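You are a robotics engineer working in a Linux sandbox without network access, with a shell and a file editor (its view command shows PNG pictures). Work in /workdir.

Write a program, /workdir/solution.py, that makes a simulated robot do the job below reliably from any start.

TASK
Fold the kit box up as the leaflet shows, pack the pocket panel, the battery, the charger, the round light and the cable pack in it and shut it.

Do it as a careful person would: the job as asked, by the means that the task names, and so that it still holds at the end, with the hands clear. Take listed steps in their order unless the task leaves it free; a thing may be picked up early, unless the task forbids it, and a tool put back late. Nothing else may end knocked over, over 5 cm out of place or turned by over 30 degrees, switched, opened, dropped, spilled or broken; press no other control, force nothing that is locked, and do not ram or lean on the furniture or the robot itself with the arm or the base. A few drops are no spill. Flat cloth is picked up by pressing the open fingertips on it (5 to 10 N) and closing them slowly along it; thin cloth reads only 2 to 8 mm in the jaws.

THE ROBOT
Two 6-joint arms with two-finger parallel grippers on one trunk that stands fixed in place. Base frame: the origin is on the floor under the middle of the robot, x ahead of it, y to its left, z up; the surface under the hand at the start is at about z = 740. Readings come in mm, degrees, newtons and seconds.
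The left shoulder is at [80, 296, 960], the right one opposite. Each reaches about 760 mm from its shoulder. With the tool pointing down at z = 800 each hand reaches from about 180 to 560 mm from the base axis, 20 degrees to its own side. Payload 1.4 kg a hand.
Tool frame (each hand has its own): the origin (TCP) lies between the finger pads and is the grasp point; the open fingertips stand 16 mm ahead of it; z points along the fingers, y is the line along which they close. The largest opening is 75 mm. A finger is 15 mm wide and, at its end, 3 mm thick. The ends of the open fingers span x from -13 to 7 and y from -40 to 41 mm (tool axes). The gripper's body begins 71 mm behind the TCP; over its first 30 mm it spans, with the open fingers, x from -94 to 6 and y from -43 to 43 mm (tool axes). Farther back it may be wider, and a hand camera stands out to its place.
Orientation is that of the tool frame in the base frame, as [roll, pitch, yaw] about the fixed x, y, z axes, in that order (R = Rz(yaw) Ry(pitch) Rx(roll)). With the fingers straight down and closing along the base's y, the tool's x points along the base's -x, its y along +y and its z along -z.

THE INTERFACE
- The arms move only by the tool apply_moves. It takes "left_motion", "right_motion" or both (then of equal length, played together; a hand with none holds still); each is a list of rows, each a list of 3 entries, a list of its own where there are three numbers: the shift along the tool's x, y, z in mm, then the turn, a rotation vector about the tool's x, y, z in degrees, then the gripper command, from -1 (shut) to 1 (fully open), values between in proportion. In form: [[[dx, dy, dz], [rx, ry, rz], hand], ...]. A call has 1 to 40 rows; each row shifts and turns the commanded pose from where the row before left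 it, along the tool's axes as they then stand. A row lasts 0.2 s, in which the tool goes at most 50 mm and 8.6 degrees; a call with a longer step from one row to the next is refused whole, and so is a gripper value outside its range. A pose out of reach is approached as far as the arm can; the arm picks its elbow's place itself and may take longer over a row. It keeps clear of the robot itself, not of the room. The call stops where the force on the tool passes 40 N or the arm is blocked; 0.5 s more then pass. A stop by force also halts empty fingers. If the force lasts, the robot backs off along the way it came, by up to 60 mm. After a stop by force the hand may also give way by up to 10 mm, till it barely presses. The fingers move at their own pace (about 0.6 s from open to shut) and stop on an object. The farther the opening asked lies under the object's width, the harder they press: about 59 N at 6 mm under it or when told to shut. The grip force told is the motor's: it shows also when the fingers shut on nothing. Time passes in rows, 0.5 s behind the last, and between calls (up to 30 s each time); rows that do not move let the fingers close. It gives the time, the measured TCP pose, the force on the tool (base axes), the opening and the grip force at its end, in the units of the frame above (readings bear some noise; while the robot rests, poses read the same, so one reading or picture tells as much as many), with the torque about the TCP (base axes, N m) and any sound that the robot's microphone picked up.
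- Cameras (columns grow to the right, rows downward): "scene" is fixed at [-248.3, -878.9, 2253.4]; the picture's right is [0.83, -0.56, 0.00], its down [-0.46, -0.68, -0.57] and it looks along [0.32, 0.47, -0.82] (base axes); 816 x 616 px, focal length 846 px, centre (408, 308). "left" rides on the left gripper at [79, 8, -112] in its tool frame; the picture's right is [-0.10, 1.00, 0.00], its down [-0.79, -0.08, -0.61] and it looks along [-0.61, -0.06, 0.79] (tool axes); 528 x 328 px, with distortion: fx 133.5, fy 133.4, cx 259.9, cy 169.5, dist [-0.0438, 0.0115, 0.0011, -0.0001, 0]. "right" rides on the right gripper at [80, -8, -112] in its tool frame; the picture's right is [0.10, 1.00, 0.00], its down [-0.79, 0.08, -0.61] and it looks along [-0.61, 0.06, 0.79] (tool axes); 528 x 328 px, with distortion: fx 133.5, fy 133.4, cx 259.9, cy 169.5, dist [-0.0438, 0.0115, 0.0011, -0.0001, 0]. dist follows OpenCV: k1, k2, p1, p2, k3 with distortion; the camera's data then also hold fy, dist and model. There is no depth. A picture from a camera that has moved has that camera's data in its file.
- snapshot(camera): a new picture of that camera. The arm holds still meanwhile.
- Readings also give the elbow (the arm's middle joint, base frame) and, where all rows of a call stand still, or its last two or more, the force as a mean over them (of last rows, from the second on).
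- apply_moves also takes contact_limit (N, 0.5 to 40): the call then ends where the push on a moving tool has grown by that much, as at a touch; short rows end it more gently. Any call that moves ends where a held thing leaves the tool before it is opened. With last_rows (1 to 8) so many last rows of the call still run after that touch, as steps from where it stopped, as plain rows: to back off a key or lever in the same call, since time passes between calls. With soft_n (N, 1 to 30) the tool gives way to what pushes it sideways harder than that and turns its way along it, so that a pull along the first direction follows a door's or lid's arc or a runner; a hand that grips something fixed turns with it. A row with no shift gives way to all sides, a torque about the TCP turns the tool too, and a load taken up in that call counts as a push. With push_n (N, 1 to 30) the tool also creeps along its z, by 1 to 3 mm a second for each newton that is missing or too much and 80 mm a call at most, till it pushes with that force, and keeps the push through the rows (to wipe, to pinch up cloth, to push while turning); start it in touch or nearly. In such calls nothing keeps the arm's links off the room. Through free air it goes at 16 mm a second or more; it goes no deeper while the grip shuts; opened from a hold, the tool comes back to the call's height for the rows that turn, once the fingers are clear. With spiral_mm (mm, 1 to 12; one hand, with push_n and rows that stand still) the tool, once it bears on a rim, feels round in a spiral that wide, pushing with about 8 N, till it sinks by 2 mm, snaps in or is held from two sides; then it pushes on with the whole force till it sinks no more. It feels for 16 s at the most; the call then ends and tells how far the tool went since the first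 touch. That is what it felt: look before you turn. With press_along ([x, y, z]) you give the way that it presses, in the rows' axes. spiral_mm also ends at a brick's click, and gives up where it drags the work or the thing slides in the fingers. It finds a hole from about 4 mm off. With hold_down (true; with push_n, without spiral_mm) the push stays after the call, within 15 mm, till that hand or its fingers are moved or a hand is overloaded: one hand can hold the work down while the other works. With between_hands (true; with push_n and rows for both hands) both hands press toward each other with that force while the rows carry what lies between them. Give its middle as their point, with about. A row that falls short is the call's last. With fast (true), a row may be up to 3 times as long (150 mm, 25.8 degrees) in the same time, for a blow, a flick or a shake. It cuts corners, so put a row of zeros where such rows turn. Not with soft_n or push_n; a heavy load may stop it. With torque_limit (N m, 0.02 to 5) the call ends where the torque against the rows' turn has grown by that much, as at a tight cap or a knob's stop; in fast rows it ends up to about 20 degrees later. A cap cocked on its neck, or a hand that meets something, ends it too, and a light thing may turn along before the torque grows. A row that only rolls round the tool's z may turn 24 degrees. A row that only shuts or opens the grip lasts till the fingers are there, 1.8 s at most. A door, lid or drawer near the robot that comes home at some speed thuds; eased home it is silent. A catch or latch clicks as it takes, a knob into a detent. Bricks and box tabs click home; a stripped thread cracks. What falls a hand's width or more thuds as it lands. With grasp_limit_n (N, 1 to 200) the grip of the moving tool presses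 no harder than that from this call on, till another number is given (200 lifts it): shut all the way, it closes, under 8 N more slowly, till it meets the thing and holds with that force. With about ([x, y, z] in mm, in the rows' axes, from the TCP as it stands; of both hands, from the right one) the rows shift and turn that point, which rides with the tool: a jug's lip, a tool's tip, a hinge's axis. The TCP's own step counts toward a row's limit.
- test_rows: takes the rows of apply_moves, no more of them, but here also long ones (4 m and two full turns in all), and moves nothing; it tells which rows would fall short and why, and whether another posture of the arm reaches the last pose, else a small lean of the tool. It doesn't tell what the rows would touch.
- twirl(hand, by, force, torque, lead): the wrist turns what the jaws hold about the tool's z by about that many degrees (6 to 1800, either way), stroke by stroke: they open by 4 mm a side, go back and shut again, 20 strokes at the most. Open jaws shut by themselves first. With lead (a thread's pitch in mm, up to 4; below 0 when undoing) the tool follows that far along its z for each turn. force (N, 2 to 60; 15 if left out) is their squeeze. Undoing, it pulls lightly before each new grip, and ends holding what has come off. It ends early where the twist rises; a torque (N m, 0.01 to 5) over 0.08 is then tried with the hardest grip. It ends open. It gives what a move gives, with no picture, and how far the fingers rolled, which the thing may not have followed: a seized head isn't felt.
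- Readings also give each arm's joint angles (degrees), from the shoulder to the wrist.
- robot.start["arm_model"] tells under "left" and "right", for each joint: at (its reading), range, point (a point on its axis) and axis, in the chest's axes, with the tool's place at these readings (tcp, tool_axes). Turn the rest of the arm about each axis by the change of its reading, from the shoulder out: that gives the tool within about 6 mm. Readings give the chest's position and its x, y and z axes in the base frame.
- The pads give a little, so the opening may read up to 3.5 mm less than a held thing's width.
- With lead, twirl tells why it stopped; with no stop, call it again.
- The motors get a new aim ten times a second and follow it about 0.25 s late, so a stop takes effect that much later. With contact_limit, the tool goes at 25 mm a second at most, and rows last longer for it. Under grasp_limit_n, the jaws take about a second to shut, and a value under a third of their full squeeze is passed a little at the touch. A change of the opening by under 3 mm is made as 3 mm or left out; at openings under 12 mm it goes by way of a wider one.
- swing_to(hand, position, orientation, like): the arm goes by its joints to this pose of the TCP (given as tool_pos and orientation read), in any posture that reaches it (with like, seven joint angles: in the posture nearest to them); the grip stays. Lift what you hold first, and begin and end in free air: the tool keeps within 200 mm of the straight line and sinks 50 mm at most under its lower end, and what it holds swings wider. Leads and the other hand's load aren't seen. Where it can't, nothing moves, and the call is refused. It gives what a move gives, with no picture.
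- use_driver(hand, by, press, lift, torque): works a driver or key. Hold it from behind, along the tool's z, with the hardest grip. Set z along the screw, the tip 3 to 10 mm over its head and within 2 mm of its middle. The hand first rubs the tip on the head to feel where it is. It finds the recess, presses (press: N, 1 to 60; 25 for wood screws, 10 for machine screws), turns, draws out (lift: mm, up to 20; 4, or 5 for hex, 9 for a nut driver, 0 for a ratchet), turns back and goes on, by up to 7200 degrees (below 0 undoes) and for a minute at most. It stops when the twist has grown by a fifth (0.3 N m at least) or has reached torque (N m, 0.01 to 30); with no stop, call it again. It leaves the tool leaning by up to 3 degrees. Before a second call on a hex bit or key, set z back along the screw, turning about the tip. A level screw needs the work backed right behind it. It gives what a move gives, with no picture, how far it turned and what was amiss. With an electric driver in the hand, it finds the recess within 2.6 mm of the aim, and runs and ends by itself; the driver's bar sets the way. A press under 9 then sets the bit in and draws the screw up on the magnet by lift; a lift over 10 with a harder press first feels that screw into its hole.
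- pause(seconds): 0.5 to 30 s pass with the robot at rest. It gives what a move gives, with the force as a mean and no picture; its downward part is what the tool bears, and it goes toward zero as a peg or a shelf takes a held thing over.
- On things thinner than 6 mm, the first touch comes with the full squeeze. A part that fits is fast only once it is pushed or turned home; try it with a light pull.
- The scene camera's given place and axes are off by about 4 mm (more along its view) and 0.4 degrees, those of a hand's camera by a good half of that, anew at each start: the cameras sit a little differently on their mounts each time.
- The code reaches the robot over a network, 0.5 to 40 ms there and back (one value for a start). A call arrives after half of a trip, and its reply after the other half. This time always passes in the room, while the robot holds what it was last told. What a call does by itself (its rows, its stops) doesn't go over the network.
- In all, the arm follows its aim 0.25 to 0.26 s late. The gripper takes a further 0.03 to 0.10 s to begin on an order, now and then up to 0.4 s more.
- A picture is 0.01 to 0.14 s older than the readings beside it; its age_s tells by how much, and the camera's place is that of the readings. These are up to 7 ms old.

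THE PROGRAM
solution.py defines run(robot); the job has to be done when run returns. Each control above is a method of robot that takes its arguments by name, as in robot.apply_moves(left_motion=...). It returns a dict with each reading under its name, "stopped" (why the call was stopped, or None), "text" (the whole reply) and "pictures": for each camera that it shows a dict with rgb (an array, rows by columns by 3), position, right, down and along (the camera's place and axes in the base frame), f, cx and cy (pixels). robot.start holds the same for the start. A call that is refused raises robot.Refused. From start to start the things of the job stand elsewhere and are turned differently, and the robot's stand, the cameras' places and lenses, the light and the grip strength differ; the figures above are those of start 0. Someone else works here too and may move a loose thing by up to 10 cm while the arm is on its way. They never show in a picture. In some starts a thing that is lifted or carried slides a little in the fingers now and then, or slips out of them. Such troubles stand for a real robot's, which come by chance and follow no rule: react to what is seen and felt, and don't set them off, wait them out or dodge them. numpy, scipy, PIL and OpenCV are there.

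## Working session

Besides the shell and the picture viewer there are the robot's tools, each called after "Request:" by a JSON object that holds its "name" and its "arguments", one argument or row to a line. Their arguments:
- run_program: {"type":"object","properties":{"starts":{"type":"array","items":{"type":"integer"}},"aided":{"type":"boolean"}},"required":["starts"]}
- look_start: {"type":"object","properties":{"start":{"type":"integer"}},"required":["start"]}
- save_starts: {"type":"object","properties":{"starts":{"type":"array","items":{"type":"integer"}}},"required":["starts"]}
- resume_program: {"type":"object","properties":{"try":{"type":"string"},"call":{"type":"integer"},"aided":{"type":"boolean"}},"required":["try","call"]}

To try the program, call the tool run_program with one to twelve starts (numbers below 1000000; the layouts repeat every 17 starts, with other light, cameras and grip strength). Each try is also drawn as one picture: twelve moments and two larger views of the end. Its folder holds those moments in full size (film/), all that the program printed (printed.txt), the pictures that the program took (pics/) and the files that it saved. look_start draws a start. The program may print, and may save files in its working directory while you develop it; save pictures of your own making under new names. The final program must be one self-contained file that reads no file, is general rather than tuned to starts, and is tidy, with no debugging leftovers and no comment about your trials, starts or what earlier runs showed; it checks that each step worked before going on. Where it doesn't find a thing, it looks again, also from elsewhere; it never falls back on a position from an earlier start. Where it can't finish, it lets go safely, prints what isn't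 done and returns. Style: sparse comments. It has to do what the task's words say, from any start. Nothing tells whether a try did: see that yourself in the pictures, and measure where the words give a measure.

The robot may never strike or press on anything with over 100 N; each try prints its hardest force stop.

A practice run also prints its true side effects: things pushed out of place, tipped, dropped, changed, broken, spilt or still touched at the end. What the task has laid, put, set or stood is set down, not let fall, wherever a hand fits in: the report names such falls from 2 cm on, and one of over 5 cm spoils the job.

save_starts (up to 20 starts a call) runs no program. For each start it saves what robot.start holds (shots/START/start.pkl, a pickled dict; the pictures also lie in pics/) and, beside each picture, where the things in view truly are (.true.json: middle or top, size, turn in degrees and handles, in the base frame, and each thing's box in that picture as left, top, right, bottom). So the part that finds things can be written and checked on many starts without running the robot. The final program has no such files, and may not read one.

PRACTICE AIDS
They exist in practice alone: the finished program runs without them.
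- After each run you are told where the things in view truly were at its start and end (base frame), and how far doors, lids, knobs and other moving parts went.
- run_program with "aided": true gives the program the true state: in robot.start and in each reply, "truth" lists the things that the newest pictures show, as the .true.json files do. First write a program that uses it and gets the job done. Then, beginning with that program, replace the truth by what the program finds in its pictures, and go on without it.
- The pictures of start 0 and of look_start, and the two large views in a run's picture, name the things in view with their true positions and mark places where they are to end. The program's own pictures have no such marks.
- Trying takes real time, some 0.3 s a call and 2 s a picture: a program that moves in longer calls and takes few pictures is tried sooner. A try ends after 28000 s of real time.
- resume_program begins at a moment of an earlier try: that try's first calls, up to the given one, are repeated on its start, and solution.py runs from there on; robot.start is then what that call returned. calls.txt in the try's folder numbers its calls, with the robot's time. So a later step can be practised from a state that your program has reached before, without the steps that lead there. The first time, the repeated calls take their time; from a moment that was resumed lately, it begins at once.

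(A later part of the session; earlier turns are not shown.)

```bash
cd /workdir; cat src/top.py src/job.py
```

```text
STAGES = (('side+', 'side-'), ('fear+', 'fear-', 'bear+', 'bear-'), ('front',), ('lip',), ('back',), ('wing+', 'wing-'), ('flap',),
          tuple(ITEMS), ('lid',))
# The least angle at which a fold that is let go counts as made, and the step after which it cannot be mended.
ENOUGH = {'side': (80, 'front'), 'fear': (72, 'front'), 'bear': (80, 'back'), 'lip': (10.5, 'back'), 'back': (22, 'lid'),
          'wing': (87, 'cable pack'), 'flap': (54, 'cable pack'), 'lid': (86, None)}
STEP_NAMES = {'side': 'raising the sides', 'fear': 'turning the front ears in', 'bear': 'turning the back ears in',
              'fron': 'locking the front wall', 'wing': "folding the lid's wings", 'flap': "folding the lid's flap",
              'lip': 'raising the back wall', 'back': 'raising the back wall', 'lid': 'shutting the lid'}


def disturbed_by(name):
    """The groups of folds that a step may leave at any angle."""
    if 'ear' in name:
        return [[name], [PANELS[name][0]]]
    if name in ('wing+', 'wing-', 'flap'):
        return [LID_CREASES, [name]]
    return [Roll.CHAIN if name == 'front' else LID_CREASES if name in (*LID_CREASES, *ITEMS) else ['flap' if name == 'lip' else name]]


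class Job(Packer):
    def left_to_do(self):
        """The steps still open, stage by stage."""
        angles = {name: self.world.fold(name) for name in CREASES if name[:4] in ENOUGH}
        angles['lip'] = sum(angles[name] for name in Rear.CHAIN)
        for name, angle in angles.items():
            least, lock = ENOUGH[name[:4]]
            if angle >= least:
                self.finished.add(name)
            elif angle < least - 4 and lock not in self.finished:
                self.finished.discard(name)
        return [names for stage in STAGES if (names := [name for name in stage if name not in self.finished])]

    def plan(self, names):
        plans = []
        for name in names:
            plans.append(self.choose(name))
            if plans[-1][0] < AWKWARD:
                break
        return min(plans, key=lambda plan: plan[0])

    def fold_next(self, names, later):
        plan = self.plan(names)
        for _ in range(3):
            if plan[0] < AWKWARD or not self.relocate([names, *later], lambda trial: trial.plan(names)[0], plan[0]):
                break
            plan = self.plan(names)
        if plan[0] > 45:
            raise Failed('the hands find no room')
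        way = self.prepare(plan)
        {Lift: self.fold_side, Lip: self.lift_lip, Twist: self.turn_in, Turn: self.turn_in, Roll: self.fold_front, Rear: self.fold_back, Shut: self.fold_lid}[type(way)](way)
        self.withdraw()
        self.look(disturbed_by(way.name))
        if not later:
            self.travel(REST)
            self.world.loosen(2, 1, 3)
            self.look(disturbed_by(way.name), (*HANDS, 'scene'))
        self.mark(way.name)  # DEV

    def pack_next(self, names, later):
        name = names[0]
        if name not in self.items:
            self.seek(name)
        else:
            pose = self.items[name]
            cost, self.hand, taking, leaving, cramped = self.choose_grip(name, pose)
            print('GRIP', name, self.hand, round(cost, 1), taking.width, taking.lean)  # DEV
            if cost < 25:
                self.pack(name, taking.station, leaving.station)
            elif cramped < 20 or not self.relocate([names, *later], lambda trial: trial.choose_grip(name, pose)[-1], cramped):
                self.draw_nearer(name)
        if name in self.items and name in self.laid:
            self.check_packed(name)
        self.mark(name)  # DEV

    def recover(self, names):
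        for _ in range(3):
            self.let_go()
            with suppress(Failed):
                self.take_view(VIEWS[0])
                break
        self.world.loosen(8, 2, 4)
        self.look(2 * [group for name in names for group in disturbed_by(name)], (*HANDS, 'scene'))

    def do(self):
        self.survey()
        self.mark('cal')  # DEV
        tries = Counter()
        while stages := self.left_to_do():
            names, packing = stages[0], stages[0][0] in ITEMS
            tries[tuple(names)] += 1
            if tries[tuple(names)] > (14 if packing else 8):
                raise Failed('a step keeps failing')
            try:
                (self.pack_next if packing else self.fold_next)(names, stages[1:])
            except Failed as trouble:
                print(f'Trying again, as {trouble}.')
                self.recover(names)


def run(robot):
    job = Job(robot)
    try:
        job.do()
        print('The box is folded, packed and shut.')
    except Failed as trouble:
        job.let_go()
        steps = [STEP_NAMES.get(name[:4], f'packing the {name}') for names in job.left_to_do() for name in names]
        print(f'Stopped, as {trouble}. Not done: {", ".join(dict.fromkeys(steps))}.')


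HOLD_FORCE = 24.0
HOLD_TURNS, HOLD_TILTS = leanings((0, 15, 30, 42))
# Joints of the left arm for looking around; the right arm's are mirrored.
VIEWS = [(-25, 10, 100, 70, 0, 0), (-25, 5, 125, 30, 0, 0), (-20, 15, 115, 45, 15, -50), (5, 10, 110, 60, -20, -70),
         (0, 10, 110, 55, 15, 60), (25, 10, 100, 55, 0, 0)]
FAR_VIEWS = [(yaw, 40, 70, 55, 0, roll) for yaw, roll in ((-20, 0), (5, -40), (30, 0), (5, 40))]
ASIDE = (72, 0, 100, 70, 0, -80)


def mirrored(q):
    return {'left': np.array(q, float), 'right': np.multiply(q, (-1.0, 1, 1, 1, -1, -1))}


def nearer_hand(pose):
    return HANDS[int(pose[1, 3] < 0)]


def item_points(name):
    corners = item_outline(name)
    rim = np.vstack(np.linspace(corners, np.roll(corners, 1, 0), 32 // len(corners), False))
    return np.vstack([rim * scale + EZ * ITEMS[name][2] * level for scale, level in ((1, 0.1), (1, 1), (0.5, 1))])


class Worker:
    """Keeps track of what is on the table; one hand works on the box while the other holds it down."""

    def __init__(self, robot):
        self.world = World()
        self.arms = Arms(robot, self.world)
        self.leaflet, self.items, self.table_colours = np.zeros((0, 3)), {}, {}
        self.table_top = self.hand = self.hold = None
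        self.finished, self.laid, self.tried = set(), set(), Counter()

    def things(self, without=()):
        items = [apply(T, item_points(name)) for name, T in self.items.items() if name not in without]
        return np.vstack([self.leaflet, *items])

    def obstacles(self, without=(), **folds):
        packed = [apply(self.world.box() @ slot(self.world, name), item_points(name))
                  for name in ITEMS if name in self.finished and name not in without]
        return np.vstack([self.things(without), card_points(self.world, without, **folds), *packed])

    def travel(self, goals, load=None):
        """Take the hands through free air to stations or joint angles. load: points that ride with the working hand."""
        arms = self.arms
        stations = {h: goal for h, goal in goals.items() if isinstance(goal, Station)}
        ends = {**goals, **{h: self.world.joints_for(h, s.pose()) for h, s in stations.items()}}
        openings = {**arms.opening, **{h: s.opening for h, s in stations.items()}}
        if min(slack(q) for q in ends.values()) < -1:
            raise Failed('a place is out of reach')
        widths = {**openings, **({} if load is None else {self.hand: arms.width(self.hand)})}
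        starts = {h: arms.commanded(h) for h in HANDS}
        routes, room = find_routes(self.world, starts, ends, widths, self.obstacles(), {self.hand: load})
        if not arms.swing(routes, openings, np.interp(room, (5, 40), (18, 50 if load is None else 30))):
            raise Failed('an arm was held up on its way')

    def move(self, paths, step=12.0, **options):
        if not self.arms.move(paths, step, **options):
            raise Failed('a hand was held up')

    def take_view(self, view):
        """Bring the hands to a view, or to rest where it has no room for them."""
        points = self.obstacles()
        self.travel({hand: q if room_around(body(self.world, hand, q, 75), points) > 25 or not len(points) else REST[hand]
                     for hand, q in mirrored(view).items()})

    def look_around(self, views):
        pictures = []
        for view in (*views, ASIDE):
            with suppress(Failed):
                self.take_view(view)
            pictures += map(self.arms.picture, ['scene'] if view == ASIDE else HANDS)
        return pictures[-1:] + pictures[:-1]

    def survey(self):
        for _ in range(3):
            pictures = self.look_around(VIEWS)
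            world = calibrate(pictures)
            if not world:
                continue
            self.table_colours = {c: table_colour(world, [p for p in pictures if p.camera == c]) for c in (*HANDS, 'scene')}
            self.table_top, leaflet = find_surroundings(world, pictures, self.table_colours)
            if leaflet is not None:
                self.world = self.arms.world = world
                self.leaflet, world.table_edge = leaflet, MAP[self.table_top][:, 0].min()
                return self.find_items(pictures, ITEMS)
        raise Failed('the flat box or the leaflet is not to be seen')

    def find_items(self, pictures, names):
        for name in names:
            pose = find_item(self.world, pictures, self.table_colours, name, self.table_top)
            if pose is not None:
                self.items[name] = pose

    def look(self, unsure=(), cameras=HANDS):
        """Bring the box's pose and folds up to date. Gives how far the box lies from where it was thought to."""
        before, pictures = self.world.box(), list(map(self.arms.picture, cameras))
        self.world.update(pictures, unsure)
        self.note('look', self.world.counts, est=True)  # DEV
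        shift, turn = gap(before, self.world.box())
        return shift + 3 * turn

    def approach(self, stations):
        """Take the hands to stations given in the box's frame, or else to rest, and see where the box is."""
        self.travel({**REST, **{hand: s.within(self.world.box()) for hand, s in stations.items()}})
        if self.look() > 15:
            raise Failed('the box has moved')

    def choose(self, name):
        """The best plan for a fold: its cost, hand, way's number and way, and a station that holds the box down meanwhile."""
        ways = ways_for(self.world, name)
        box, spots = self.world.box(), ways[0].spots
        stations = stack([stack(way.sketch()) for way in ways]).within(box)
        holds = Station(spots[:, None, None] + np.outer((0, 70), EZ), HOLD_TURNS[:, None], 0,
                        np.outer((-HOLD_FORCE, 0), EZ)).within(box)
        standing, best = self.obstacles(ways[0].moving), (np.inf,)
        swept = np.unique(np.vstack([self.obstacles(ways[0].held, **folds) for folds in [{}] + ways[0].swept()]), axis=0)
        for hand in HANDS:
            costs, balls = hardship(self.world, hand, stations, standing)
            costs = costs.max(1) + [way.cost + 1.5 * self.tried[way.name, hand, i] for i, way in enumerate(ways)]
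            if costs.min() > min(best[0], 50):
                continue
            held, hold_balls = hardship(self.world, OTHER[hand], holds, swept)
            held = held.max(-1) + (HOLD_TILTS / 30) ** 4 + shortfall(holds.place[..., 0, 0] - self.world.table_edge, 80)
            for i in np.argsort(costs)[:10]:
                least = costs[i] + held + ways[i].spot_costs[:, None]
                for spot, turn in zip(*np.unravel_index(np.argsort(least, None)[:1500], least.shape)):
                    if least[spot, turn] > best[0] - 0.2:
                        break
                    total = least[spot, turn] + 2 * shortfall(room_between(hold_balls[spot, turn, :, None], balls[i]).min(), 45)
                    if total < best[0]:
                        best = total, hand, i, ways[i], Station(spots[spot], HOLD_TURNS[turn], 0)
                        ways[i].more = np.array([costs[i], held[spot, turn], HOLD_TILTS[turn], *spots[spot, :2]])  # DEV
        return best

    def prepare(self, plan):
        """Bring one hand to the start of its way and hold the box down with the other."""
        _, self.hand, number, way, hold = plan
        print('PLAN', way.name, self.hand, way.tag, 'cost', round(plan[0], 1), way.more)  # DEV
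        self.tried[way.name, self.hand, number] += 1
        holder = OTHER[self.hand]
        self.approach({self.hand: way.sketch()[0], holder: hold.raised(70)})
        hold = hold.within(self.world.box())
        self.move({holder: [*map(hold.raised, (12, 4, 0, -3)), hold.raised(-3).but(force=-5 * EZ)]}, step=25)
        self.hold = hold.but(place=apply(self.arms.pose(holder), TIP))
        self.note('hold', self.hold.place - hold.place)  # DEV
        if not -5.5 < (self.hold.place - hold.place)[2] < 9:
            raise Failed('the holding hand does not bear on the card')
        return way

    def work(self, *stations, step=8.0, hold_force=HOLD_FORCE, **options):
        """Pass stations given in the box's frame. Gives how far off the last one the tool ends."""
        box = self.world.box()
        paths = {self.hand: [s.within(box) for s in stations]}
        if self.hold:
            paths[OTHER[self.hand]] = [self.hold.but(force=(*-0.8 * s.force[:2], -hold_force)) for s in paths[self.hand]]
        self.move(paths, step, yielding=True, **options)
        self.lm = self.arms.miss(self.hand) @ box[:3, :3]  # DEV
        return self.arms.miss(self.hand) @ box[:3, :3]

    def withdraw(self, height=75):
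        """Ease off and lift both hands clear of the walls."""
        paths = {}
        for hand in HANDS:
            aim = self.arms.aim(hand)
            rise = max(TABLE + height - aim.place[2], 0)
            while rise > 0 and slack(self.world.joints_for(hand, aim.raised(rise).pose())) < 0:
                rise = max(rise - 5, 0)
            paths[hand] = [aim.raised(0), aim.raised(rise / 8), aim.raised(rise)]
        self.hold = None
        self.world.loosen(3, 1, 1)
        self.move(paths, step=25)

    def let_go(self):
        """After a mishap: stop pressing where the hands now stand, loosen their grip and lift them."""
        for _ in range(3):
            paths = {}
            for hand in HANDS:
                T, width = self.arms.pose(hand), self.arms.width(hand)
                grips = width > self.arms.opening[hand] + 1
                paths[hand] = [Station(apply(T, TIP), T[:3, :3], min(width + 20 * grips, 75))] * 3
            try:
                self.move(paths, grasp_limit_n=200)
                return self.withdraw(85)
            except Failed:
                self.arms.wait(0.5)
```

```bash
cd /workdir; cat src/see.py src/move.py src/box.py
```

```text
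CELL = 4.0
MAP = np.stack(np.meshgrid(np.arange(60, 900, CELL), np.arange(-700, 700, CELL), [TABLE], indexing='ij'), -1)[:, :, 0]


def colours_at(world, pic, points):
    """What a picture shows at a sheet of points; black where they are out of its view."""
    X = apply(inv(world.camera(pic)), points)
    pixels = pic.project(X)
    return pic.sample(np.where((pic.shows(pixels, 1) & (X[..., 2] > 10))[..., None], pixels, -9))


def best_placing(evidence, stencil, yaws):
    """Where on the map a stencil, a function of x and y, agrees best with the evidence; and how well."""
    span = np.arange(-400, 401, CELL)
    square = np.stack(np.meshgrid(span, span, indexing='ij'), -1)
    best = (-np.inf,)
    for yaw in yaws:
        kernel = stencil(square @ rz(yaw)[:2, :2]).astype('f4')
        scores = cv2.filter2D(evidence.astype('f4'), -1, kernel, borderType=cv2.BORDER_CONSTANT) / abs(kernel).sum()
        cell = np.unravel_index(scores.argmax(), scores.shape)
        best = max(best, (scores[cell], *MAP[cell][:2], yaw))
    return best


def blank_stencil():
    shape = np.zeros((1200, 1200), 'u1')
    for *_, outline in PANELS.values():
        cv2.fillPoly(shape, [np.round(outline[:, ::-1] + 600).astype('i4')], 1)
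    shape = 2.0 * shape - cv2.dilate(shape, np.ones((61, 61), 'u1'))
    return lambda p: shape[tuple(np.moveaxis(p + 600, -1, 0).astype(int))]


def calibrate(pictures):
    """Find the flat blank, and with its outline the errors of the cameras and arms."""
    warm = np.array([warmth(colours_at(World(), pic, MAP)) for pic in pictures])
    card, table = (warm > 0.17).sum(0), (warm < -0.05).sum(0)
    score, x, y, yaw = best_placing((card - table) / (card + table + 1), blank_stencil(), range(-180, 180, 4))
    best = (0, None)
    for first in range(0, len(pictures), 3) if score > 0.4 else ():
        world, waiting = World(), pictures[first:] + pictures[:first]
        world.reset(World.BOX, (x, y, 0, 0, 0, yaw), (15, 15, 0, 0, 0, 3))
        for _ in range(2):
            waiting = [pic for pic in waiting if not world.absorb(pic)]
        best = max(best, (len(pictures) - len(waiting), world), key=lambda pair: pair[0])
        if best[0] > 0.8 * len(pictures):
            break
    print('blank', round(score, 2), x, y, yaw, first, best[0], end=' ')  # DEV
    return best[1] if best[0] > 0.5 * len(pictures) else None


# Width, length and height.
ITEMS = {'pocket panel': (52, 110, 16), 'battery': (38, 68, 19), 'charger': (40, 56, 18),
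         'round light': (48, 48, 18), 'cable pack': (36, 60, 18)}


def table_colour(world, pictures):
    rgb = np.array([colours_at(world, pic, MAP[60:180, 50:300]) for pic in pictures])
    return np.median(rgb[warmth(rgb) < -0.05], axis=0)


def classify(rgb, table):
    """Masks of what each colour may belong to, judged against the table's colour in the same camera."""
    r, light, b = np.moveaxis(np.log((rgb + 3) / (table + 3)), -1, 0)
    red, blue = r - light, b - light
    return {
        'table': (abs(red) < 0.08) & (abs(blue + 0.015) < 0.065) & (light > -0.9),
        'card': (abs(red - 0.35) < 0.07) & (abs(blue + 0.43) < 0.1),
        'paper': (abs(red - 0.2) < 0.06) & (abs(blue + 0.18) < 0.06) & (light > -0.2),
        'pocket panel': (blue - red > 0.1) & (blue > 0.08) & (abs(light + 0.65) < 0.55),
        'battery': (red < 0.08) & (red + blue < -0.3) & (blue < -0.2),
        'charger': (red > 0.46) & (blue < -0.55 * red),
        'round light': (abs(red - 0.19) < 0.08) & (abs(blue + 0.3) < 0.1) & (light > np.where(blue < -1.37 * red, -0.4, 0.3)),
        'cable pack': (red > 0.55) & (blue > -0.4 * red),
    }


def item_outline(name):
    width, length, _ = ITEMS[name]
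    if width == length:
        return rz(np.arange(0, 360, 20)) @ EX * width / 2
    return np.array([(-1, -1, 0), (1, -1, 0), (1, 1, 0), (-1, 1, 0)]) * (width / 2, length / 2, 0)


def spot_item(world, pictures, tables, name, area, floor):
    """The cell of the area where the pictures agree on a patch of the item's colour and size, if any."""
    width, length, height = ITEMS[name]
    masks = [classify(colours_at(world, pic, MAP + (floor + height) * EZ), tables[pic.camera]) for pic in pictures]
    own, table, card = (np.sum([mask[kind] for mask in masks], 0) for kind in (name, 'table', 'card'))
    radius = CELL * np.hypot(*np.mgrid[-26:27, -26:27])
    core, ring = radius < width / 2, abs(radius - np.hypot(width, length) / 2 - 25) < 10
    scores = cv2.filter2D(own / np.maximum(own + table + card, 1), -1, core / core.sum() - 3 * ring / ring.sum())
    scores = scores * area * np.sqrt(cv2.blur(own.astype(float), (7, 7)))
    return MAP[np.unravel_index(scores.argmax(), scores.shape)] + floor * EZ if scores.max() > 0.1 else None


def best_turn(match):
    """The best score of a match over all turns of an item and all places in a millimetre map, and that pose."""
    def fit(yaw):
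        scores = match(yaw)
        _, score, _, (y, x) = cv2.minMaxLoc(scores)
        return score, yaw, (x - len(scores) // 2, y - len(scores) // 2, 0)

    _, yaw, _ = max(map(fit, range(0, 180, 6)))
    score, yaw, shift = max(map(fit, range(yaw - 4, yaw + 5)))
    return score, frame(rz(yaw), shift)


def match_silhouette(evidence, eye, name, yaw):
    top = item_outline(name) @ rz(yaw).T
    corners = np.vstack([top, top + (eye - top) * ITEMS[name][2] / eye[2]])[:, 1::-1] + 80
    kernel = cv2.fillConvexPoly(np.zeros((161, 161), 'f4'), cv2.convexHull((16 * corners).astype('i4')), 1, shift=4)
    return cv2.matchTemplate(evidence, kernel / kernel.sum(), cv2.TM_CCORR)


def ridges(grey):
    return np.clip(cv2.GaussianBlur(grey, (0, 0), 1.2) - cv2.GaussianBlur(grey, (0, 0), 3.5), -0.15, 0.15)


def match_cells(seen, yaw):
    """The pocket panel is matched by the white lines round its cells, as glare can wash its colour out."""
    x, y = np.moveaxis(abs(np.moveaxis(np.mgrid[-62:63, -62:63], 0, -1) @ rz(yaw)[:2, :2]), -1, 0)
    zones = (x > 26) | (y > 55.5), (x > 23.7) | (y > 53.3), (x > 20.5) | (y > 48.5) | ((y + 1) % 16.5 < 2)
    kernel = ridges(np.select(zones, (0.1, -0.1, 0.5)).astype('f4'))
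    return cv2.matchTemplate(seen, kernel / np.square(kernel).sum(), cv2.TM_CCORR)


def hidden_by_box(world, pic, sheet):
    camera = inv(world.camera(pic))
    rays = apply(camera, sheet[::5, ::5])
    _, far = cast([camera @ world.box() @ T for T in panel_poses(world.x[World.FOLDS]).values()], rays.reshape(-1, 3))
    hidden = cv2.dilate((far < 1).reshape(rays.shape[:2]).astype('u1'), np.ones((3, 3), 'u1'))
    return cv2.resize(hidden, sheet.shape[:2]) > 0


def find_item(world, pictures, tables, name, area, floor=0.0, guess=None):
    """The pose of an item's underside, from the picture that shows it best; None if it is not in the area."""
    middle = spot_item(world, pictures, tables, name, area, floor)
    if middle is None and guess is None:
        return None
    middle = np.array([*(guess if middle is None else middle)[:2], TABLE + floor])
    span, views = np.arange(-125.0, 126), []
    sheet = middle + np.stack(np.meshgrid(span, span, [ITEMS[name][2]], indexing='ij'), -1)[:, :, 0]
    for pic in pictures:
        if name == 'pocket panel':
            for sag in np.outer((-6, -3, 0, 3) if floor > 20 else 0, EZ):
                red = colours_at(world, pic, sheet + sag)[..., 0]
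                score, pose = best_turn(partial(match_cells, ridges(np.log(red + 20))))
                views.append((score, score, frame(None, sag) @ pose))
        else:
            masks, eye = classify(colours_at(world, pic, sheet), tables[pic.camera]), world.camera(pic)[:3, 3] - middle
            own = cv2.morphologyEx(masks[name].astype('f4'), cv2.MORPH_CLOSE, np.ones((9, 9), 'u1'))
            ground = masks['table'] | masks['card'] & ~hidden_by_box(world, pic, sheet)
            evidence = cv2.GaussianBlur(own - (ground & (own == 0)), (0, 0), 1.5)
            score, pose = best_turn(partial(match_silhouette, evidence, eye, name))
            views.append((score * abs(evidence[75:-75, 75:-75]).mean() ** 3 * pic.focal[0] * eye[2] / (eye @ eye), score, pose))
    _, score, pose = max(views, key=lambda view: view[0])
    print(name[:5], round(score, 2), end=' ')  # DEV
    return frame(None, middle) @ pose if score > (0.5 if name == 'pocket panel' and guess is not None else 0.22) else None


def leaflet_stencil(p):
    x, y = p[..., 0], abs(p[..., 1])
    return 2.0 * ((x > 0) & (x < 20) & (y < 210)) - ((x > -24) & (x < 20) & (y < 250))


def find_surroundings(world, pictures, tables):
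    """The part of the map that is table top, and points on the leaflet."""
    masks = [classify(colours_at(world, pic, MAP), tables[pic.camera]) for pic in pictures]
    table, card, paper = (np.sum([mask[kind] for mask in masks], 0) for kind in ('table', 'card', 'paper'))
    score, x, y, yaw = best_placing((paper - table - card) / (paper + table + card + 1), leaflet_stencil, range(-45, 46))
    print('leaflet', round(score, 2), x, y, yaw, end=' ')  # DEV
    board = np.array([(0, across, up) for across in range(-210, 211, 14) for up in range(0, 301, 15)])
    top = table + card >= 2
    xs, ys = np.flatnonzero(top.mean(1) > 0.35), np.flatnonzero(top.mean(0) > 0.35)
    top[:] = False
    top[xs[0]:xs[-1] + 1, ys[0]:ys[-1] + 1] = True
    return top, apply(frame(rz(yaw) @ ry(21), (x, y, TABLE)), board) if score > 0.25 else None


AWKWARD = 5.0


class Mover(Worker):
    """Shifts the box on the table to where the hands can work on it."""

    def choose_touches(self, goal):
        """For each hand a station on the flat blank, such that both can drag it to the goal."""
        touches = Station(BLANK_SPOTS[:, None, None] + np.outer((0, 70), EZ), HOLD_TURNS[:, None], 0)
        options = []
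        for hand in HANDS:
            costs, balls = zip(*[hardship(self.world, hand, touches.within(T), self.things()) for T in (self.world.box(), goal)])
            costs, balls = np.max(costs, (0, 3)) + np.square(HOLD_TILTS / 30), np.concatenate(balls, 2)
            options.append([(costs[i, j], balls[i, j], Station(spot, HOLD_TURNS[j], 0))
                            for i, spot in enumerate(BLANK_SPOTS) for j in np.argsort(costs[i])[:6]])
        pairs = [(a[0] + b[0] + shortfall(np.linalg.norm(a[2].place - b[2].place), 250), a, b) for a, b in product(*options)]
        best = (45, None)
        for cost, a, b in sorted(pairs, key=lambda pair: pair[0]):
            if cost < best[0]:
                cost += 2 * shortfall(room_between(a[1], b[1]).min(), 45)
                best = min(best, (cost, dict(zip(HANDS, (a[2], b[2])))), key=lambda pair: pair[0])
        if not best[1]:
            raise Failed('the hands find no room to shift the box')
        print('TOUCH', round(best[0]), *[s.place[:2] for s in best[1].values()])  # DEV
        return best[1]

    def slide(self, goal):
        """Drag the flat blank under the shut fingertips of both hands."""
        touches, paths = self.choose_touches(goal), {}
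        self.approach({hand: s.raised(70) for hand, s in touches.items()})
        box = self.world.box()
        self.move({hand: [s.within(box) for s in (touch.raised(10), touch, touch.but(force=-6 * EZ))]
                   for hand, touch in touches.items()})
        for hand, touch in touches.items():
            touch = touch.but(place=touch.place + self.arms.miss(hand) @ box[:3, :3])
            way = touch.within(goal).place - touch.within(box).place
            force = 4.5 * way / max(np.linalg.norm(way), 10) - 7 * EZ
            paths[hand] = [touch.within(between(box, goal, t)).but(force=force) for t in np.linspace(0, 1, 5)]
        self.move(paths, 8)
        self.note('slid', *[self.arms.miss(h).round() for h in HANDS], *[self.arms.force(h).round() for h in HANDS])  # DEV
        self.world.put_box(between(box, goal, 0.7))
        self.world.loosen(12, 4)

    def tow(self, goal, walls):
        """Move the box by one of these raised walls."""
        grips, extra, plans = [], [], []
        for wall, along, flip, lean in product(walls, (-45, 0, 45), (-1, 1), (0, -15, 15, -30, 30)):
            grips.append(Station(PANELS[wall][1] + (0, along, 26), rz(90 * flip) @ ry(lean) @ DOWN, 36))
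            extra.append(abs(lean) / 10 + along / 60)
        stations = stack([stack([grip, grip.raised(50)]) for grip in grips])
        for hand in HANDS:
            costs = extra + np.max([hardship(self.world, hand, stations.within(T), self.with_box_at(T).obstacles(walls))[0]
                                    for T in (self.world.box(), goal)], (0, 2))
            plans.append((costs.min(), hand, costs.argmin()))
        cost, self.hand, best = min(plans)
        grip, shut = grips[best], grips[best].but(opening=0)
        print('TOUCH', round(cost), self.hand, grip.place)  # DEV
        if cost > 45:
            raise Failed('the hands find no room to shift the box')
        self.approach({self.hand: grip.raised(50)})
        if self.work(grip.raised(30), grip, step=12)[2] > 7:
            raise Failed('a finger came down on the wall')
        way = inv(self.world.box()) @ goal
        self.work(*[shut] * 5, *[shut.within(between(np.eye(4), way, t)) for t in (0.3, 0.7, 1, 1, 1, 1)],
                  *[grip.within(way)] * 4, step=12)
        self.note('slid', self.arms.miss(self.hand))  # DEV
        self.world.put_box(goal)
        self.world.loosen(6, 3)

    def with_box_at(self, pose):
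        trial = copy(self)
        trial.world = deepcopy(self.world)
        trial.world.put_box(pose)
        return trial

    def free_places(self):
        """Poses to which the box can be slid without meeting anything, and where the table bears it."""
        box, things = self.world.box(), cKDTree(self.things())
        facing = np.sign(box[1, 1])
        x, y, yaw = np.mgrid[250:461:14, -70:211:20, -32:33:8].reshape(3, -1)
        poses = frame(rz(yaw + 90 - 90 * facing), np.c_[x, facing * y, 0 * x + TABLE])
        rim = np.vstack([apply(T, RIMS[name]) for name, T in panel_poses(self.world.x[World.FOLDS]).items()])

        def room(T):
            points = apply(T, rim)
            return min(things.query(points, distance_upper_bound=20)[0].min(), (points[rim[:, 2] > 40, 0] - 162).min(initial=20))

        least = min(room(box) - 1, 6)
        return [T for T in poses if apply(T, [(0, 0, 0), (0, -230, 0)])[:, 0].min() > self.world.table_edge + 65
                and room(T) > 12 and all(room(between(box, T, t)) > least for t in (0.15, 0.35, 0.55, 0.8))]

    def good_places(self, stages):
        """Poses of the box, in the order of how far the hands get there with the steps of these stages."""
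        world, poses = deepcopy(self.world), self.free_places()
        merit = np.array([-np.dot(gap(world.box(), T), (0.01, 0.04)) for T in poses])
        alive = np.arange(len(poses))
        for stage in stages:
            worst = np.zeros(len(alive))
            for name in stage if len(alive) else ():
                ways = [way for way in ways_for(world, name) if way.cost < (6 if isinstance(way, Twist) else 3)]
                stations = stack([stack(way.sketch()) for way in ways])
                stations = stack([stations.within(poses[i]) for i in alive])
                costs = [hardship(world, hand, stations, self.things())[0].max(2) + [way.cost for way in ways]
                         for hand in ([nearer_hand(self.items[name])] if name in self.items else HANDS)]
                costs = np.min(costs, (0, 2))
                merit[alive] += np.interp(costs, (0, 2 * AWKWARD, 50), (14, 4, 0)) * (0.4 if name in ITEMS else 1)
                worst = np.maximum(worst, costs)
            for name in set(stage) & set(CREASES):
                world.expect(name, {'back': 45, 'flap': 62}.get(name, 90), 1)
                for ear in ('fear', 'bear') if 'side' in name else ():
                    world.expect(ear + name[-1], EAR_SPLAY, 1)
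            alive = alive[worst < 1.5 * AWKWARD]
            alive = alive[np.argsort(-merit[alive])[:120]]
        return [poses[i] for i in np.argsort(-merit)]

    def relocate(self, stages, cost_of, cost):
        """Shift the box to where the next step costs less than now, and many later ones are easy. False if it is best left."""
        cost, goal = min(cost - 2, 45), None
        for pose in [T for T in self.good_places(stages) if apart(T, self.world.box(), 8, 3)][:12]:
            cost, goal = min((cost, goal), (cost_of(self.with_box_at(pose)), pose), key=lambda pair: pair[0])
            if goal is pose and cost < 0.8 * AWKWARD:
                break
        if goal is None:
            return False
        print('PLACE', round(cost), np.r_[goal[:2, 3], atan2d(goal[1, 0], goal[0, 0])].round())  # DEV
        if walls := [name for name in ('side+', 'side-') if self.world.fold(name) > 75]:
            self.tow(goal, walls)
        else:
            self.slide(goal)
        self.withdraw()
        self.look(cameras=(*HANDS, 'scene'))
        return True


# The blank, in its own frame: x across, y toward the front wall, z up from the table.
CARD = 3.0


def both_halves(half):
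    return half + [(-x, y) for x, y in half[::-1]]


def blank_panels():
    """name: (parent, point on the crease, axis of folding, outline)."""
    panels = {
        'base': (None, None, None, both_halves([(101.5, -91.5), (101.5, 91.5)])),
        'front': ('base', (0, 91.5), EX, both_halves([(102.8, 91.5), (102.8, 144.5)])),
        'top': ('front', (0, 144.5), EX, both_halves([(99, 144.5), (98.8, 151.5)])),
        'inner': ('top', (0, 151.5), EX, both_halves(
            [(98.8, 151.5), (96.2, 203), (73.5, 203), (73, 206), (40, 206), (39.5, 203)])),
        'back': ('base', (0, -91.5), -EX, both_halves([(101.5, -144.5), (101.5, -91.5)])),
        'lid': ('back', (0, -144.5), -EX, both_halves([(97, -317.7), (97, -144.5)])),
        'flap': ('lid', (0, -317.7), -EX, both_halves([(80.4, -363.2), (92.8, -317.7)])),
    }
    for s, tag in ((1, '+'), (-1, '-')):
        def put(name, parent, point, axis, outline):
            panels[name + tag] = (parent, (s * point[0], point[1]), axis, [(s * x, y) for x, y in outline])
        put('side', 'base', (101.5, 0), -s * EY, [(101.5, -88.3), (154.6, -88.3), (154.6, 88.3), (101.5, 88.3)])
        for e, name in ((1, 'fear'), (-1, 'bear')):
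            ear = [(105.5, 88.3), (152.8, 88.3), (152.8, 129), (142.7, 148.5), (105.5, 148.5)]
            put(name, 'side' + tag, (128, e * 88.3), e * EX, [(x, e * y) for x, y in ear])
        put('wing', 'lid', (97, -230), -s * EY, [(97, -311.5), (142.4, -294.4), (142.4, -201), (130, -176.3),
                                                 (113.8, -157.6), (97, -151)])
    for name, (parent, point, axis, outline) in panels.items():
        outline = np.array(outline, float)
        if cv2.contourArea(outline.astype('f4'), True) < 0:
            outline = outline[::-1]
        panels[name] = (parent, point and np.array([*point, CARD / 2]), axis, outline)
    return panels


PANELS = blank_panels()
NAMES = list(PANELS)
CREASES = NAMES[1:]


def panel_poses(angles):
    poses = {'base': np.eye(4)}
    for name, angle in zip(CREASES, angles):
        parent, point, axis, _ = PANELS[name]
        R = rot(axis * angle)
        poses[name] = poses[parent] @ frame(R, point - R @ point)
    return poses


def posed(**angles):
    return panel_poses([angles.get(name, 0) for name in CREASES])


def outline_samples(step=4.0):
    points, normals, owner = [], [], []
    for k, name in enumerate(NAMES):
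        outline = PANELS[name][3]
        for a, b in zip(outline, np.roll(outline, -1, 0)):
            length = np.linalg.norm(b - a)
            d = (b - a) / length
            if length > 12:
                for t in np.linspace(4, length - 4, int((length - 8) / step) + 1):
                    points.append([*(a + d * t), 0])
                    normals.append([d[1], -d[0], 0])
                    owner.append(k)
    return np.array(points), np.array(normals), np.array(owner)


EDGE_POINTS, EDGE_NORMALS, EDGE_OWNER = outline_samples()
RIMS = {name: np.insert(np.vstack(np.linspace(outline, np.roll(outline, -1, 0), 10, False, axis=1)), 2, CARD / 2, 1)
        for name, (*_, outline) in PANELS.items()}


def inside(outline, p):
    a, b = outline, np.roll(outline, -1, 0)
    x, y = p[:, :1], p[:, 1:2]
    crossing = (a[:, 1] > y) != (b[:, 1] > y)
    at = a[:, 0] + (y - a[:, 1]) * (b[:, 0] - a[:, 0]) / (b[:, 1] - a[:, 1] + 1e-9)
    return (crossing & (x < at)).sum(1) % 2 == 1


def cast(poses, rays):
    """For rays from the origin of the poses' frame: the first panel that each meets (-1: none), and how far."""
    which, far = np.full(len(rays), -1), np.full(len(rays), np.inf)
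    for k, T in enumerate(poses):
        origin, d = inv(T)[:3, 3], rays @ T[:3, :3]
        for z in (0, CARD):
            t = (z - origin[2]) / (d[:, 2] + 1e-12)
            hit = (t > 0) & (t < far)
            hit[hit] = inside(PANELS[NAMES[k]][3], origin + d[hit] * t[hit, None])
            which[hit], far[hit] = k, t[hit]
    return which, far
```

```bash
cd /workdir; cat src/ways.py
```

```text
def grid(xs, ys):
    return np.array([(x, y, CARD + 1) for x in xs for y in ys], float)


BASE_SPOTS = grid((-60, -30, 0, 30, 60), (-60, -30, 0, 30, 60))
LID_SPOTS = grid((-60, -30, 0, 30, 60), (-275, -250, -225, -200))
BLANK_SPOTS = grid((-60, 0, 60), (-240, -180, -120, -60, 0, 60, 120, 180))
WALL_SPOTS = np.array([(x, 87.5, 56.5) for x in (-70, -30, 0, 30, 70)])
# Folded card springs back by more than a third: how far each panel is bent over, and for how many seconds.
OVERFOLD = {'side': (148, 9), 'fear': (150, 3), 'bear': (160, 8), 'wing': (158, 8), 'flap': (116, 8)}
# Bending a side over leaves its ears turned outward.
EAR_SPLAY = -12
LID_CREASES = 'back', 'lid'


def set_after(angle):
    return 0.63 * (angle - 12)


class Lift:
    """One way to raise a panel that lies on the table: places on its outer face, and a finger that pushes there."""
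    TILT, YIELD, BITE = 7, 18, 11
    SEAT, OVERLAP = 10, 5.5  # the angle that prying leaves, and how far the fingertip then goes under the edge
    LENGTH, CHAIN, held = None, None, ()

    def __init__(self, world, name, along, flip, lean=0):
        parent, point, self.axis, outline = PANELS[name]
        self.name, self.flip, self.cost = name, flip, abs(lean) / 4
        self.out = np.cross(EZ, self.axis)
        self.hinge = point + along * abs(self.axis)
        reach = (outline - point[:2]) @ self.out[:2]
        self.length = self.LENGTH or reach.max()
        self.bent = {crease: world.fold(crease) for crease in self.CHAIN or [name]}
        self.edge = apply(posed(**self.bent)[[*self.bent][-1]], self.hinge + self.length * self.out) - self.hinge
        self.now = atan2d(self.edge[2], self.edge @ self.out) * (self.edge[2] > 7)
        self.width = np.ptp(outline[reach < 0.1] @ self.axis[:2])
        self.R = rot(-self.TILT * self.axis) @ rot(lean * self.out) @ np.array([-flip * self.axis, flip * self.out, -EZ]).T
        self.floor = 0.0
        self.spots = BASE_SPOTS if parent == 'base' else LID_SPOTS
        self.spot_costs = np.square((self.spots - self.hinge) @ self.axis / 50)
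        self.moving = [*self.bent] + [other for other in CREASES if PANELS[other][0] in self.bent]
        self.tag = f'{self.hinge[:2]} flip {self.flip} lean {lean}'  # DEV

    def place(self, angle, radius):
        return self.hinge + rot(self.axis * angle) @ (radius * self.out - CARD / 2 * EZ) + self.floor * EZ

    def torque(self, bend):
        """N mm with which the crease resists at so many degrees past its set."""
        return self.width * np.clip(bend / (self.YIELD + 0.6 * max(self.now - self.SEAT, 0)), 0, 1) * 1.62

    def finger(self, angle, beyond=0.0, inward=0.0, onward=0.0, overlap=0.0, opening=75):
        """The outer finger's inner face, so far beyond the panel's edge."""
        force = rot(self.axis * angle) @ (onward * EZ - inward * self.out)
        point = TIP + (0, self.flip * opening / 2, -overlap)
        return Station(self.place(angle, self.length + beyond), self.R, opening, force, point)

    def above(self, height):
        return self.finger(0.75 * self.now, 3 + height * np.tan(np.radians(self.TILT))).raised(height)

    def pry(self, angle, inward):
        return self.finger(angle, 0, inward, min(self.torque(angle) / self.length, 5.5))

    def bend(self, angle):
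        """The panel's edge rides on the finger's face, and later the finger's tip on the panel's face."""
        overlap, opening = np.interp(angle, (self.SEAT, 70), (self.OVERLAP, 12)), np.interp(angle, (45, 80), (75, 30))
        torque = self.torque(angle - max(self.SEAT, self.now)) * np.interp(angle, (60, 130), (1, 0.85))
        torque += np.interp(angle, (136, 148), (0, 280))  # a side's ears meet the blank
        if angle + self.TILT >= 90:
            return self.finger(angle, -overlap, 0, torque / (self.length - overlap), 0, opening)
        return self.finger(angle, 0, np.interp(angle, (30, 80), (6.5, 0)), torque / self.length, overlap, opening)

    def sketch(self):
        return [self.above(25), self.above(0), self.pry(self.now, self.BITE), self.bend(22), self.bend(45),
                self.bend(90), *self.ending()]

    def ending(self):
        return [self.bend(OVERFOLD[self.name[:4]][0])]

    def swept(self):
        return [{self.name: angle} for angle in (60, 90, 115, OVERFOLD[self.name[:4]][0])]


class Roll(Lift):
    """Raises the front wall, and with the inner finger rolls the inner wall down behind it."""
    SEAT, YIELD, BITE, LENGTH, CHAIN = 3.2, 30, 8.5, 111.5, ('front', 'top', 'inner')

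    def __init__(self, *way):
        super().__init__(*way)
        self.moving += ['fear+', 'fear-']

    def place(self, angle, radius):
        return super().place(angle, radius - np.interp(angle, (10, 30), (0, 3.5)))

    def pry(self, angle, inward):
        return super().pry(angle, inward * np.interp(angle, (6, 20), (1, 0.7)))

    def roll(self, angle, force=7.0, front=90):
        """The inner finger's tip on the inner wall, which is bent by this angle from the front wall."""
        top = min(0.55 * angle, angle / 4 + 45)
        inner = posed(front=front, top=top, inner=angle - top)['inner']
        place = apply(inner, (self.hinge[0], 190, 0))
        opening = 93 - place[1] + np.interp(angle, (110, 135), (18, 0)) if angle >= 90 and front == 90 else 62
        R = rx(np.interp(angle, (15, 60, 110, 150), (0, 14, 14, 7))) @ self.R
        edge = opening / 2 + np.interp(angle, (60, 100), (3, 0))
        return Station(place, R, opening, inner[:3, 2] * force, TIP - EY * self.flip * edge)

    def behind(self, front, angle):
        """Stations that take the inner finger over the half-raised wall and up to its outer face."""
        touch = self.roll(angle, 0, front - 10)
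        return [touch.but(place=touch.place * (1, 1, 0) + (0, 30, 125)), touch.but(place=touch.place + (0, 30, 15)), touch]

    def sketch(self):
        if self.bent['front'] < 25:
            return super().sketch() + self.behind(43, 12)[:1]
        return self.behind(self.bent['front'], self.bent['top'] + self.bent['inner']) + self.ending()

    def clasp(self, height, opening, lift=0.0):
        """The outer finger against the front wall."""
        return Station((self.hinge[0], 93, height + self.floor), rx(self.TILT) @ self.R, opening, lift * EZ,
                       TIP + EY * self.flip * opening / 2)

    def pinch(self, height, down=0.0):
        return self.clasp(height, 10, -down).but(opening=0)

    def astride(self, height):
        return self.clasp(height, 10).but(opening=34)

    def ending(self):
        return [self.roll(30), self.roll(90), self.roll(130), self.clasp(8, 28)]

    def swept(self):
        return [dict(front=90, top=angle, inner=angle) for angle in (30, 45, 60)]


class Lip(Lift):
    """Bends the flap's edge up just enough for a finger to get under the lid."""

    def sketch(self):
        return [self.above(25), self.above(0), self.pry(0, self.BITE), self.pry(28, self.BITE)]

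    def swept(self):
        return [{self.name: 45}]


class Rear(Lift):
    """Raises the back wall and the lid together, from under the flap."""
    YIELD, OVERLAP, LENGTH, CHAIN = 30, 9, 271.7, (*LID_CREASES, 'flap')

    def __init__(self, *way):
        super().__init__(*way)
        self.length = np.linalg.norm(self.edge)

    def bend(self, angle):
        """The finger leans in under the edge, then draws outward so that the lid stays straight."""
        onward, inward = self.torque(angle) / 225, np.interp(angle, (5, 15, 45), (2, 1, -1))
        overlap = np.interp(angle - self.now, (2, 27, 100), (self.OVERLAP, 62, 72))
        tilt = np.interp(angle, (5, 20, 45, 85), (self.TILT, 50, 50, 30))
        beyond, overlap = (-overlap, 0) if angle + tilt >= 90 else (0, overlap)
        return self.finger(angle, beyond, inward, onward, overlap).but(R=rx(tilt - self.TILT) @ self.R)

    def leave(self, angle, beyond):
        return self.finger(angle, beyond).but(R=self.bend(angle).R)

    def sketch(self):
        return [self.above(45), self.above(0), *map(self.bend, (22, 45, 70, 104)), self.leave(45, 20)]

    def swept(self):
        return [dict(back=90, lid=25)]


class Shut:
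    """One way to push the lid over with the shut fingertips, near its crease."""
    name, moving, RADIUS = 'lid', ['back', 'lid', 'flap', 'wing+', 'wing-'], 40
    held = ['front', 'top', 'inner', 'fear+', 'fear-']
    spots = WALL_SPOTS

    def __init__(self, world, along, flip, lean):
        self.back, self.lid, self.along, self.cost = world.fold('back'), world.fold('lid'), along, abs(lean) / 10
        self.R = ry(lean) @ rz(90 + 90 * flip) @ DOWN
        self.spot_costs = np.square((self.spots[:, 0] - along) / 40)
        self.tag = f'{along} flip {flip} lean {lean}'  # DEV

    def push(self, back, lid, force=0.0, gap=0.0, drag=0.0):
        T = posed(back=back, lid=lid)['lid']
        R = rx(np.interp(back + lid, (45, 100, 170), (75, 40, 10))) @ self.R
        return Station(apply(T, (self.along, -144.5 - self.RADIUS, -2 - gap)), R, 0, T[:3, :3] @ (0, -drag, force))

    def sketch(self):
        return [self.push(self.back, self.lid, gap=20), self.push(70, self.lid, 3), self.push(90, 40, 4), self.push(90, 90, 8)]

    def swept(self):
        return [dict(back=90, lid=lid) for lid in (30, 45)]


class Tuck:
    """One way to push the lid's flap in behind the front wall with the shut fingertips."""

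    def __init__(self, along, flip, lean):
        self.along, self.R, self.cost = along, rx(-55) @ ry(lean) @ rz(90 + 90 * flip) @ DOWN, abs(lean) / 10 + abs(along) / 30

    def push(self, back, lid, flap, force=0.0, gap=0.0):
        T = posed(back=back, lid=lid, flap=flap)['flap']
        return Station(apply(T, (self.along, -340, -2 - gap)), self.R, 0, force * rx(-back - lid) @ EY)

    def press(self, height, force=0.0):
        return Station((self.along, 62, 57 + height), rx(25) @ self.R, 0, -force * EZ)

    def sketch(self):
        return [self.push(90, 66, 60, gap=45), self.push(88, 68, 113, 5), self.push(88, 79, 113, 5), self.press(45), self.press(0, 5)]


class Twist:
    """One way to take an ear from above and turn it in with the wrist, all the way or as a first stroke."""
    spots, held = BLANK_SPOTS, ()

    def __init__(self, world, name, now, flip, lean, skew, last):
        self.world, self.name, self.flip, self.lean = world, name, flip, lean
        self.now, self.first, self.last, self.final = now, now + skew, last, OVERFOLD[name[:4]][0]
        self.sx, self.sy = np.sign(PANELS[name][1][:2])
        self.moving, self.cost = [name, PANELS[name][0]], abs(lean) / 10 + skew / 10 + 4 * (last < self.final)
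        self.spot_costs = shortfall(np.linalg.norm(self.spots - PANELS[name][1], axis=1), 220)
        self.tag = f'flip {flip} lean {lean} skew {skew} last {last}'  # DEV

    def grip(self, angle, opening):
        out = rz(self.sx * self.sy * angle) @ EY * self.sy
        R = np.array([self.flip * out, self.flip * np.cross(out, EZ), -EZ]).T @ ry(self.lean)
        return Station((self.sx * 101.5, self.sy * 88.3, 39) + out * (36 + 3 * self.flip), R, opening)

    def up(self, angle):
        return EZ

    def astride(self, height):
        outward = EX * self.sx * 45 * cosd(self.world.fold(self.moving[1]))
        return self.grip(self.first, 40).but(place=self.grip(self.now, 0).place + outward + height * EZ)

    def released(self, height):
        grip = self.grip(set_after(self.last), 36)
        return grip.but(place=grip.place + height * self.up(set_after(self.last)))

    def sketch(self):
        second = []
        if self.last < self.final:
            second = Twist(self.world, self.name, set_after(self.last), -self.flip, -self.lean, 15, self.final).sketch()
        turning = [self.grip(angle, 10) for angle in np.linspace(self.first, self.last, 3 if second else 6)]
        return [self.astride(35), self.astride(0), *turning, self.released(30), *second[1:8:3]]

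    def swept(self):
        return [{self.name: angle} for angle in (60, 90, 120, 150)]


class Turn(Twist):
    """One way to take a wing or the flap of the raised lid by its upper edge and turn it in."""
    spots = np.vstack([BASE_SPOTS[::2], WALL_SPOTS])

    def __init__(self, world, name, flip, lean, skew):
        super().__init__(world, name, world.fold(name), flip, lean, skew, OVERFOLD[name[:4]][0])
        self.raised = {crease: world.fold(crease) for crease in LID_CREASES}
        self.moving = [name, 'lid', 'flap']
        self.spot, across = ((20 * flip, -337), EX) if name == 'flap' else ((self.sx * 130, -281), self.sx * EX)
        self.R = np.array([flip * across, flip * np.cross(EY, across), EY]).T @ ry(lean)

    def panel(self, angle):
        return posed(**self.raised, **{self.name: angle})[self.name]

    def grip(self, angle, opening):
        return Station((*self.spot, CARD / 2), self.R, opening).within(self.panel(angle))

    def up(self, angle):
        return -1.5 * self.panel(angle)[:3, 1]

    def astride(self, height):
        return self.grip(self.first, 50).but(place=self.grip(self.now, 0).place + height * self.up(self.now))


# x, y and the direction of its width for each item in the box as the robot faces it, with room for the fingers.
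SLOTS = {'pocket panel': (29, -34, 90), 'battery': (-58, -33, 0), 'charger': (56, 35, 0),
         'round light': (-54, 39, 0), 'cable pack': (3, 35, 0)}


def slot(world, name):
    x, y, yaw = SLOTS[name]
    return frame(rz(180 * (world.box()[1, 1] < 0)), (0, -2, CARD)) @ frame(rz(yaw), (x, y, 0))


class Grip:
    """One way to hold an item."""

    def __init__(self, world, name, around, lean):
        width, length, _ = ITEMS[name]
        self.slot, self.lean, self.width = slot(world, name), lean, length if around % 180 else width
        self.station = Station((0, 0, 4.5 + abs(lean) / 8), rz(around + 90) @ ry(lean) @ DOWN, 75)
        self.cost = abs(lean) / 9 + (self.width - width) / 15

    def sketch(self):
        return [self.station.but(opening=self.width + 4).raised(by).within(self.slot) for by in (0, 30, 70)]


def ways_for(world, name):
    flips, leans = (-1, 1), (0, -12, 12)
    if name in ITEMS:
        width, length, _ = ITEMS[name]
        arounds = range(0, 360, 30 if width == length else 90 if length < 62 else 180)
        return [Grip(world, name, *way) for way in product(arounds, (*leans, -24, 24))]
    if name == 'front':
        return [Roll(world, name, *way) for way in product((-15, 0, 15), flips)]
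    if name == 'lip':
        return [Lip(world, 'flap', *way) for way in product((-50, -25, 0, 25, 50), flips, leans)]
    if name == 'back':
        return [Rear(world, name, *way) for way in product((-30, 0, 30), flips, (*leans, -24, 24))]
    if name == 'lid':
        return [Shut(world, *way) for way in product((-30, 0, 30), flips, (0, -15, 15, -30, 30))]
    if 'ear' in name:
        lasts = [OVERFOLD[name[:4]][0]] + [last for last in (120, 80) if set_after(last) > world.fold(name) + 15]
        clear_of_wall = (1, 0), (1, -12), (1, -22), (-1, 0), (-1, -12), (-1, 12), (-1, 22)
        return [Twist(world, name, world.fold(name), *grip, *way) for grip, *way in product(clear_of_wall, (0, 15), lasts)]
    if name == 'flap':
        return [Turn(world, name, *way) for way in product(flips, (0, -15, 15, -30, 30), (0, 20))]
    if 'wing' in name:
        return [Turn(world, name, -1, *way) for way in product((14, 22), (0, 15, 30))]
    return [Lift(world, name, *way) for way in product((-70, -35, 0, 35, 70), flips, leans)]
```

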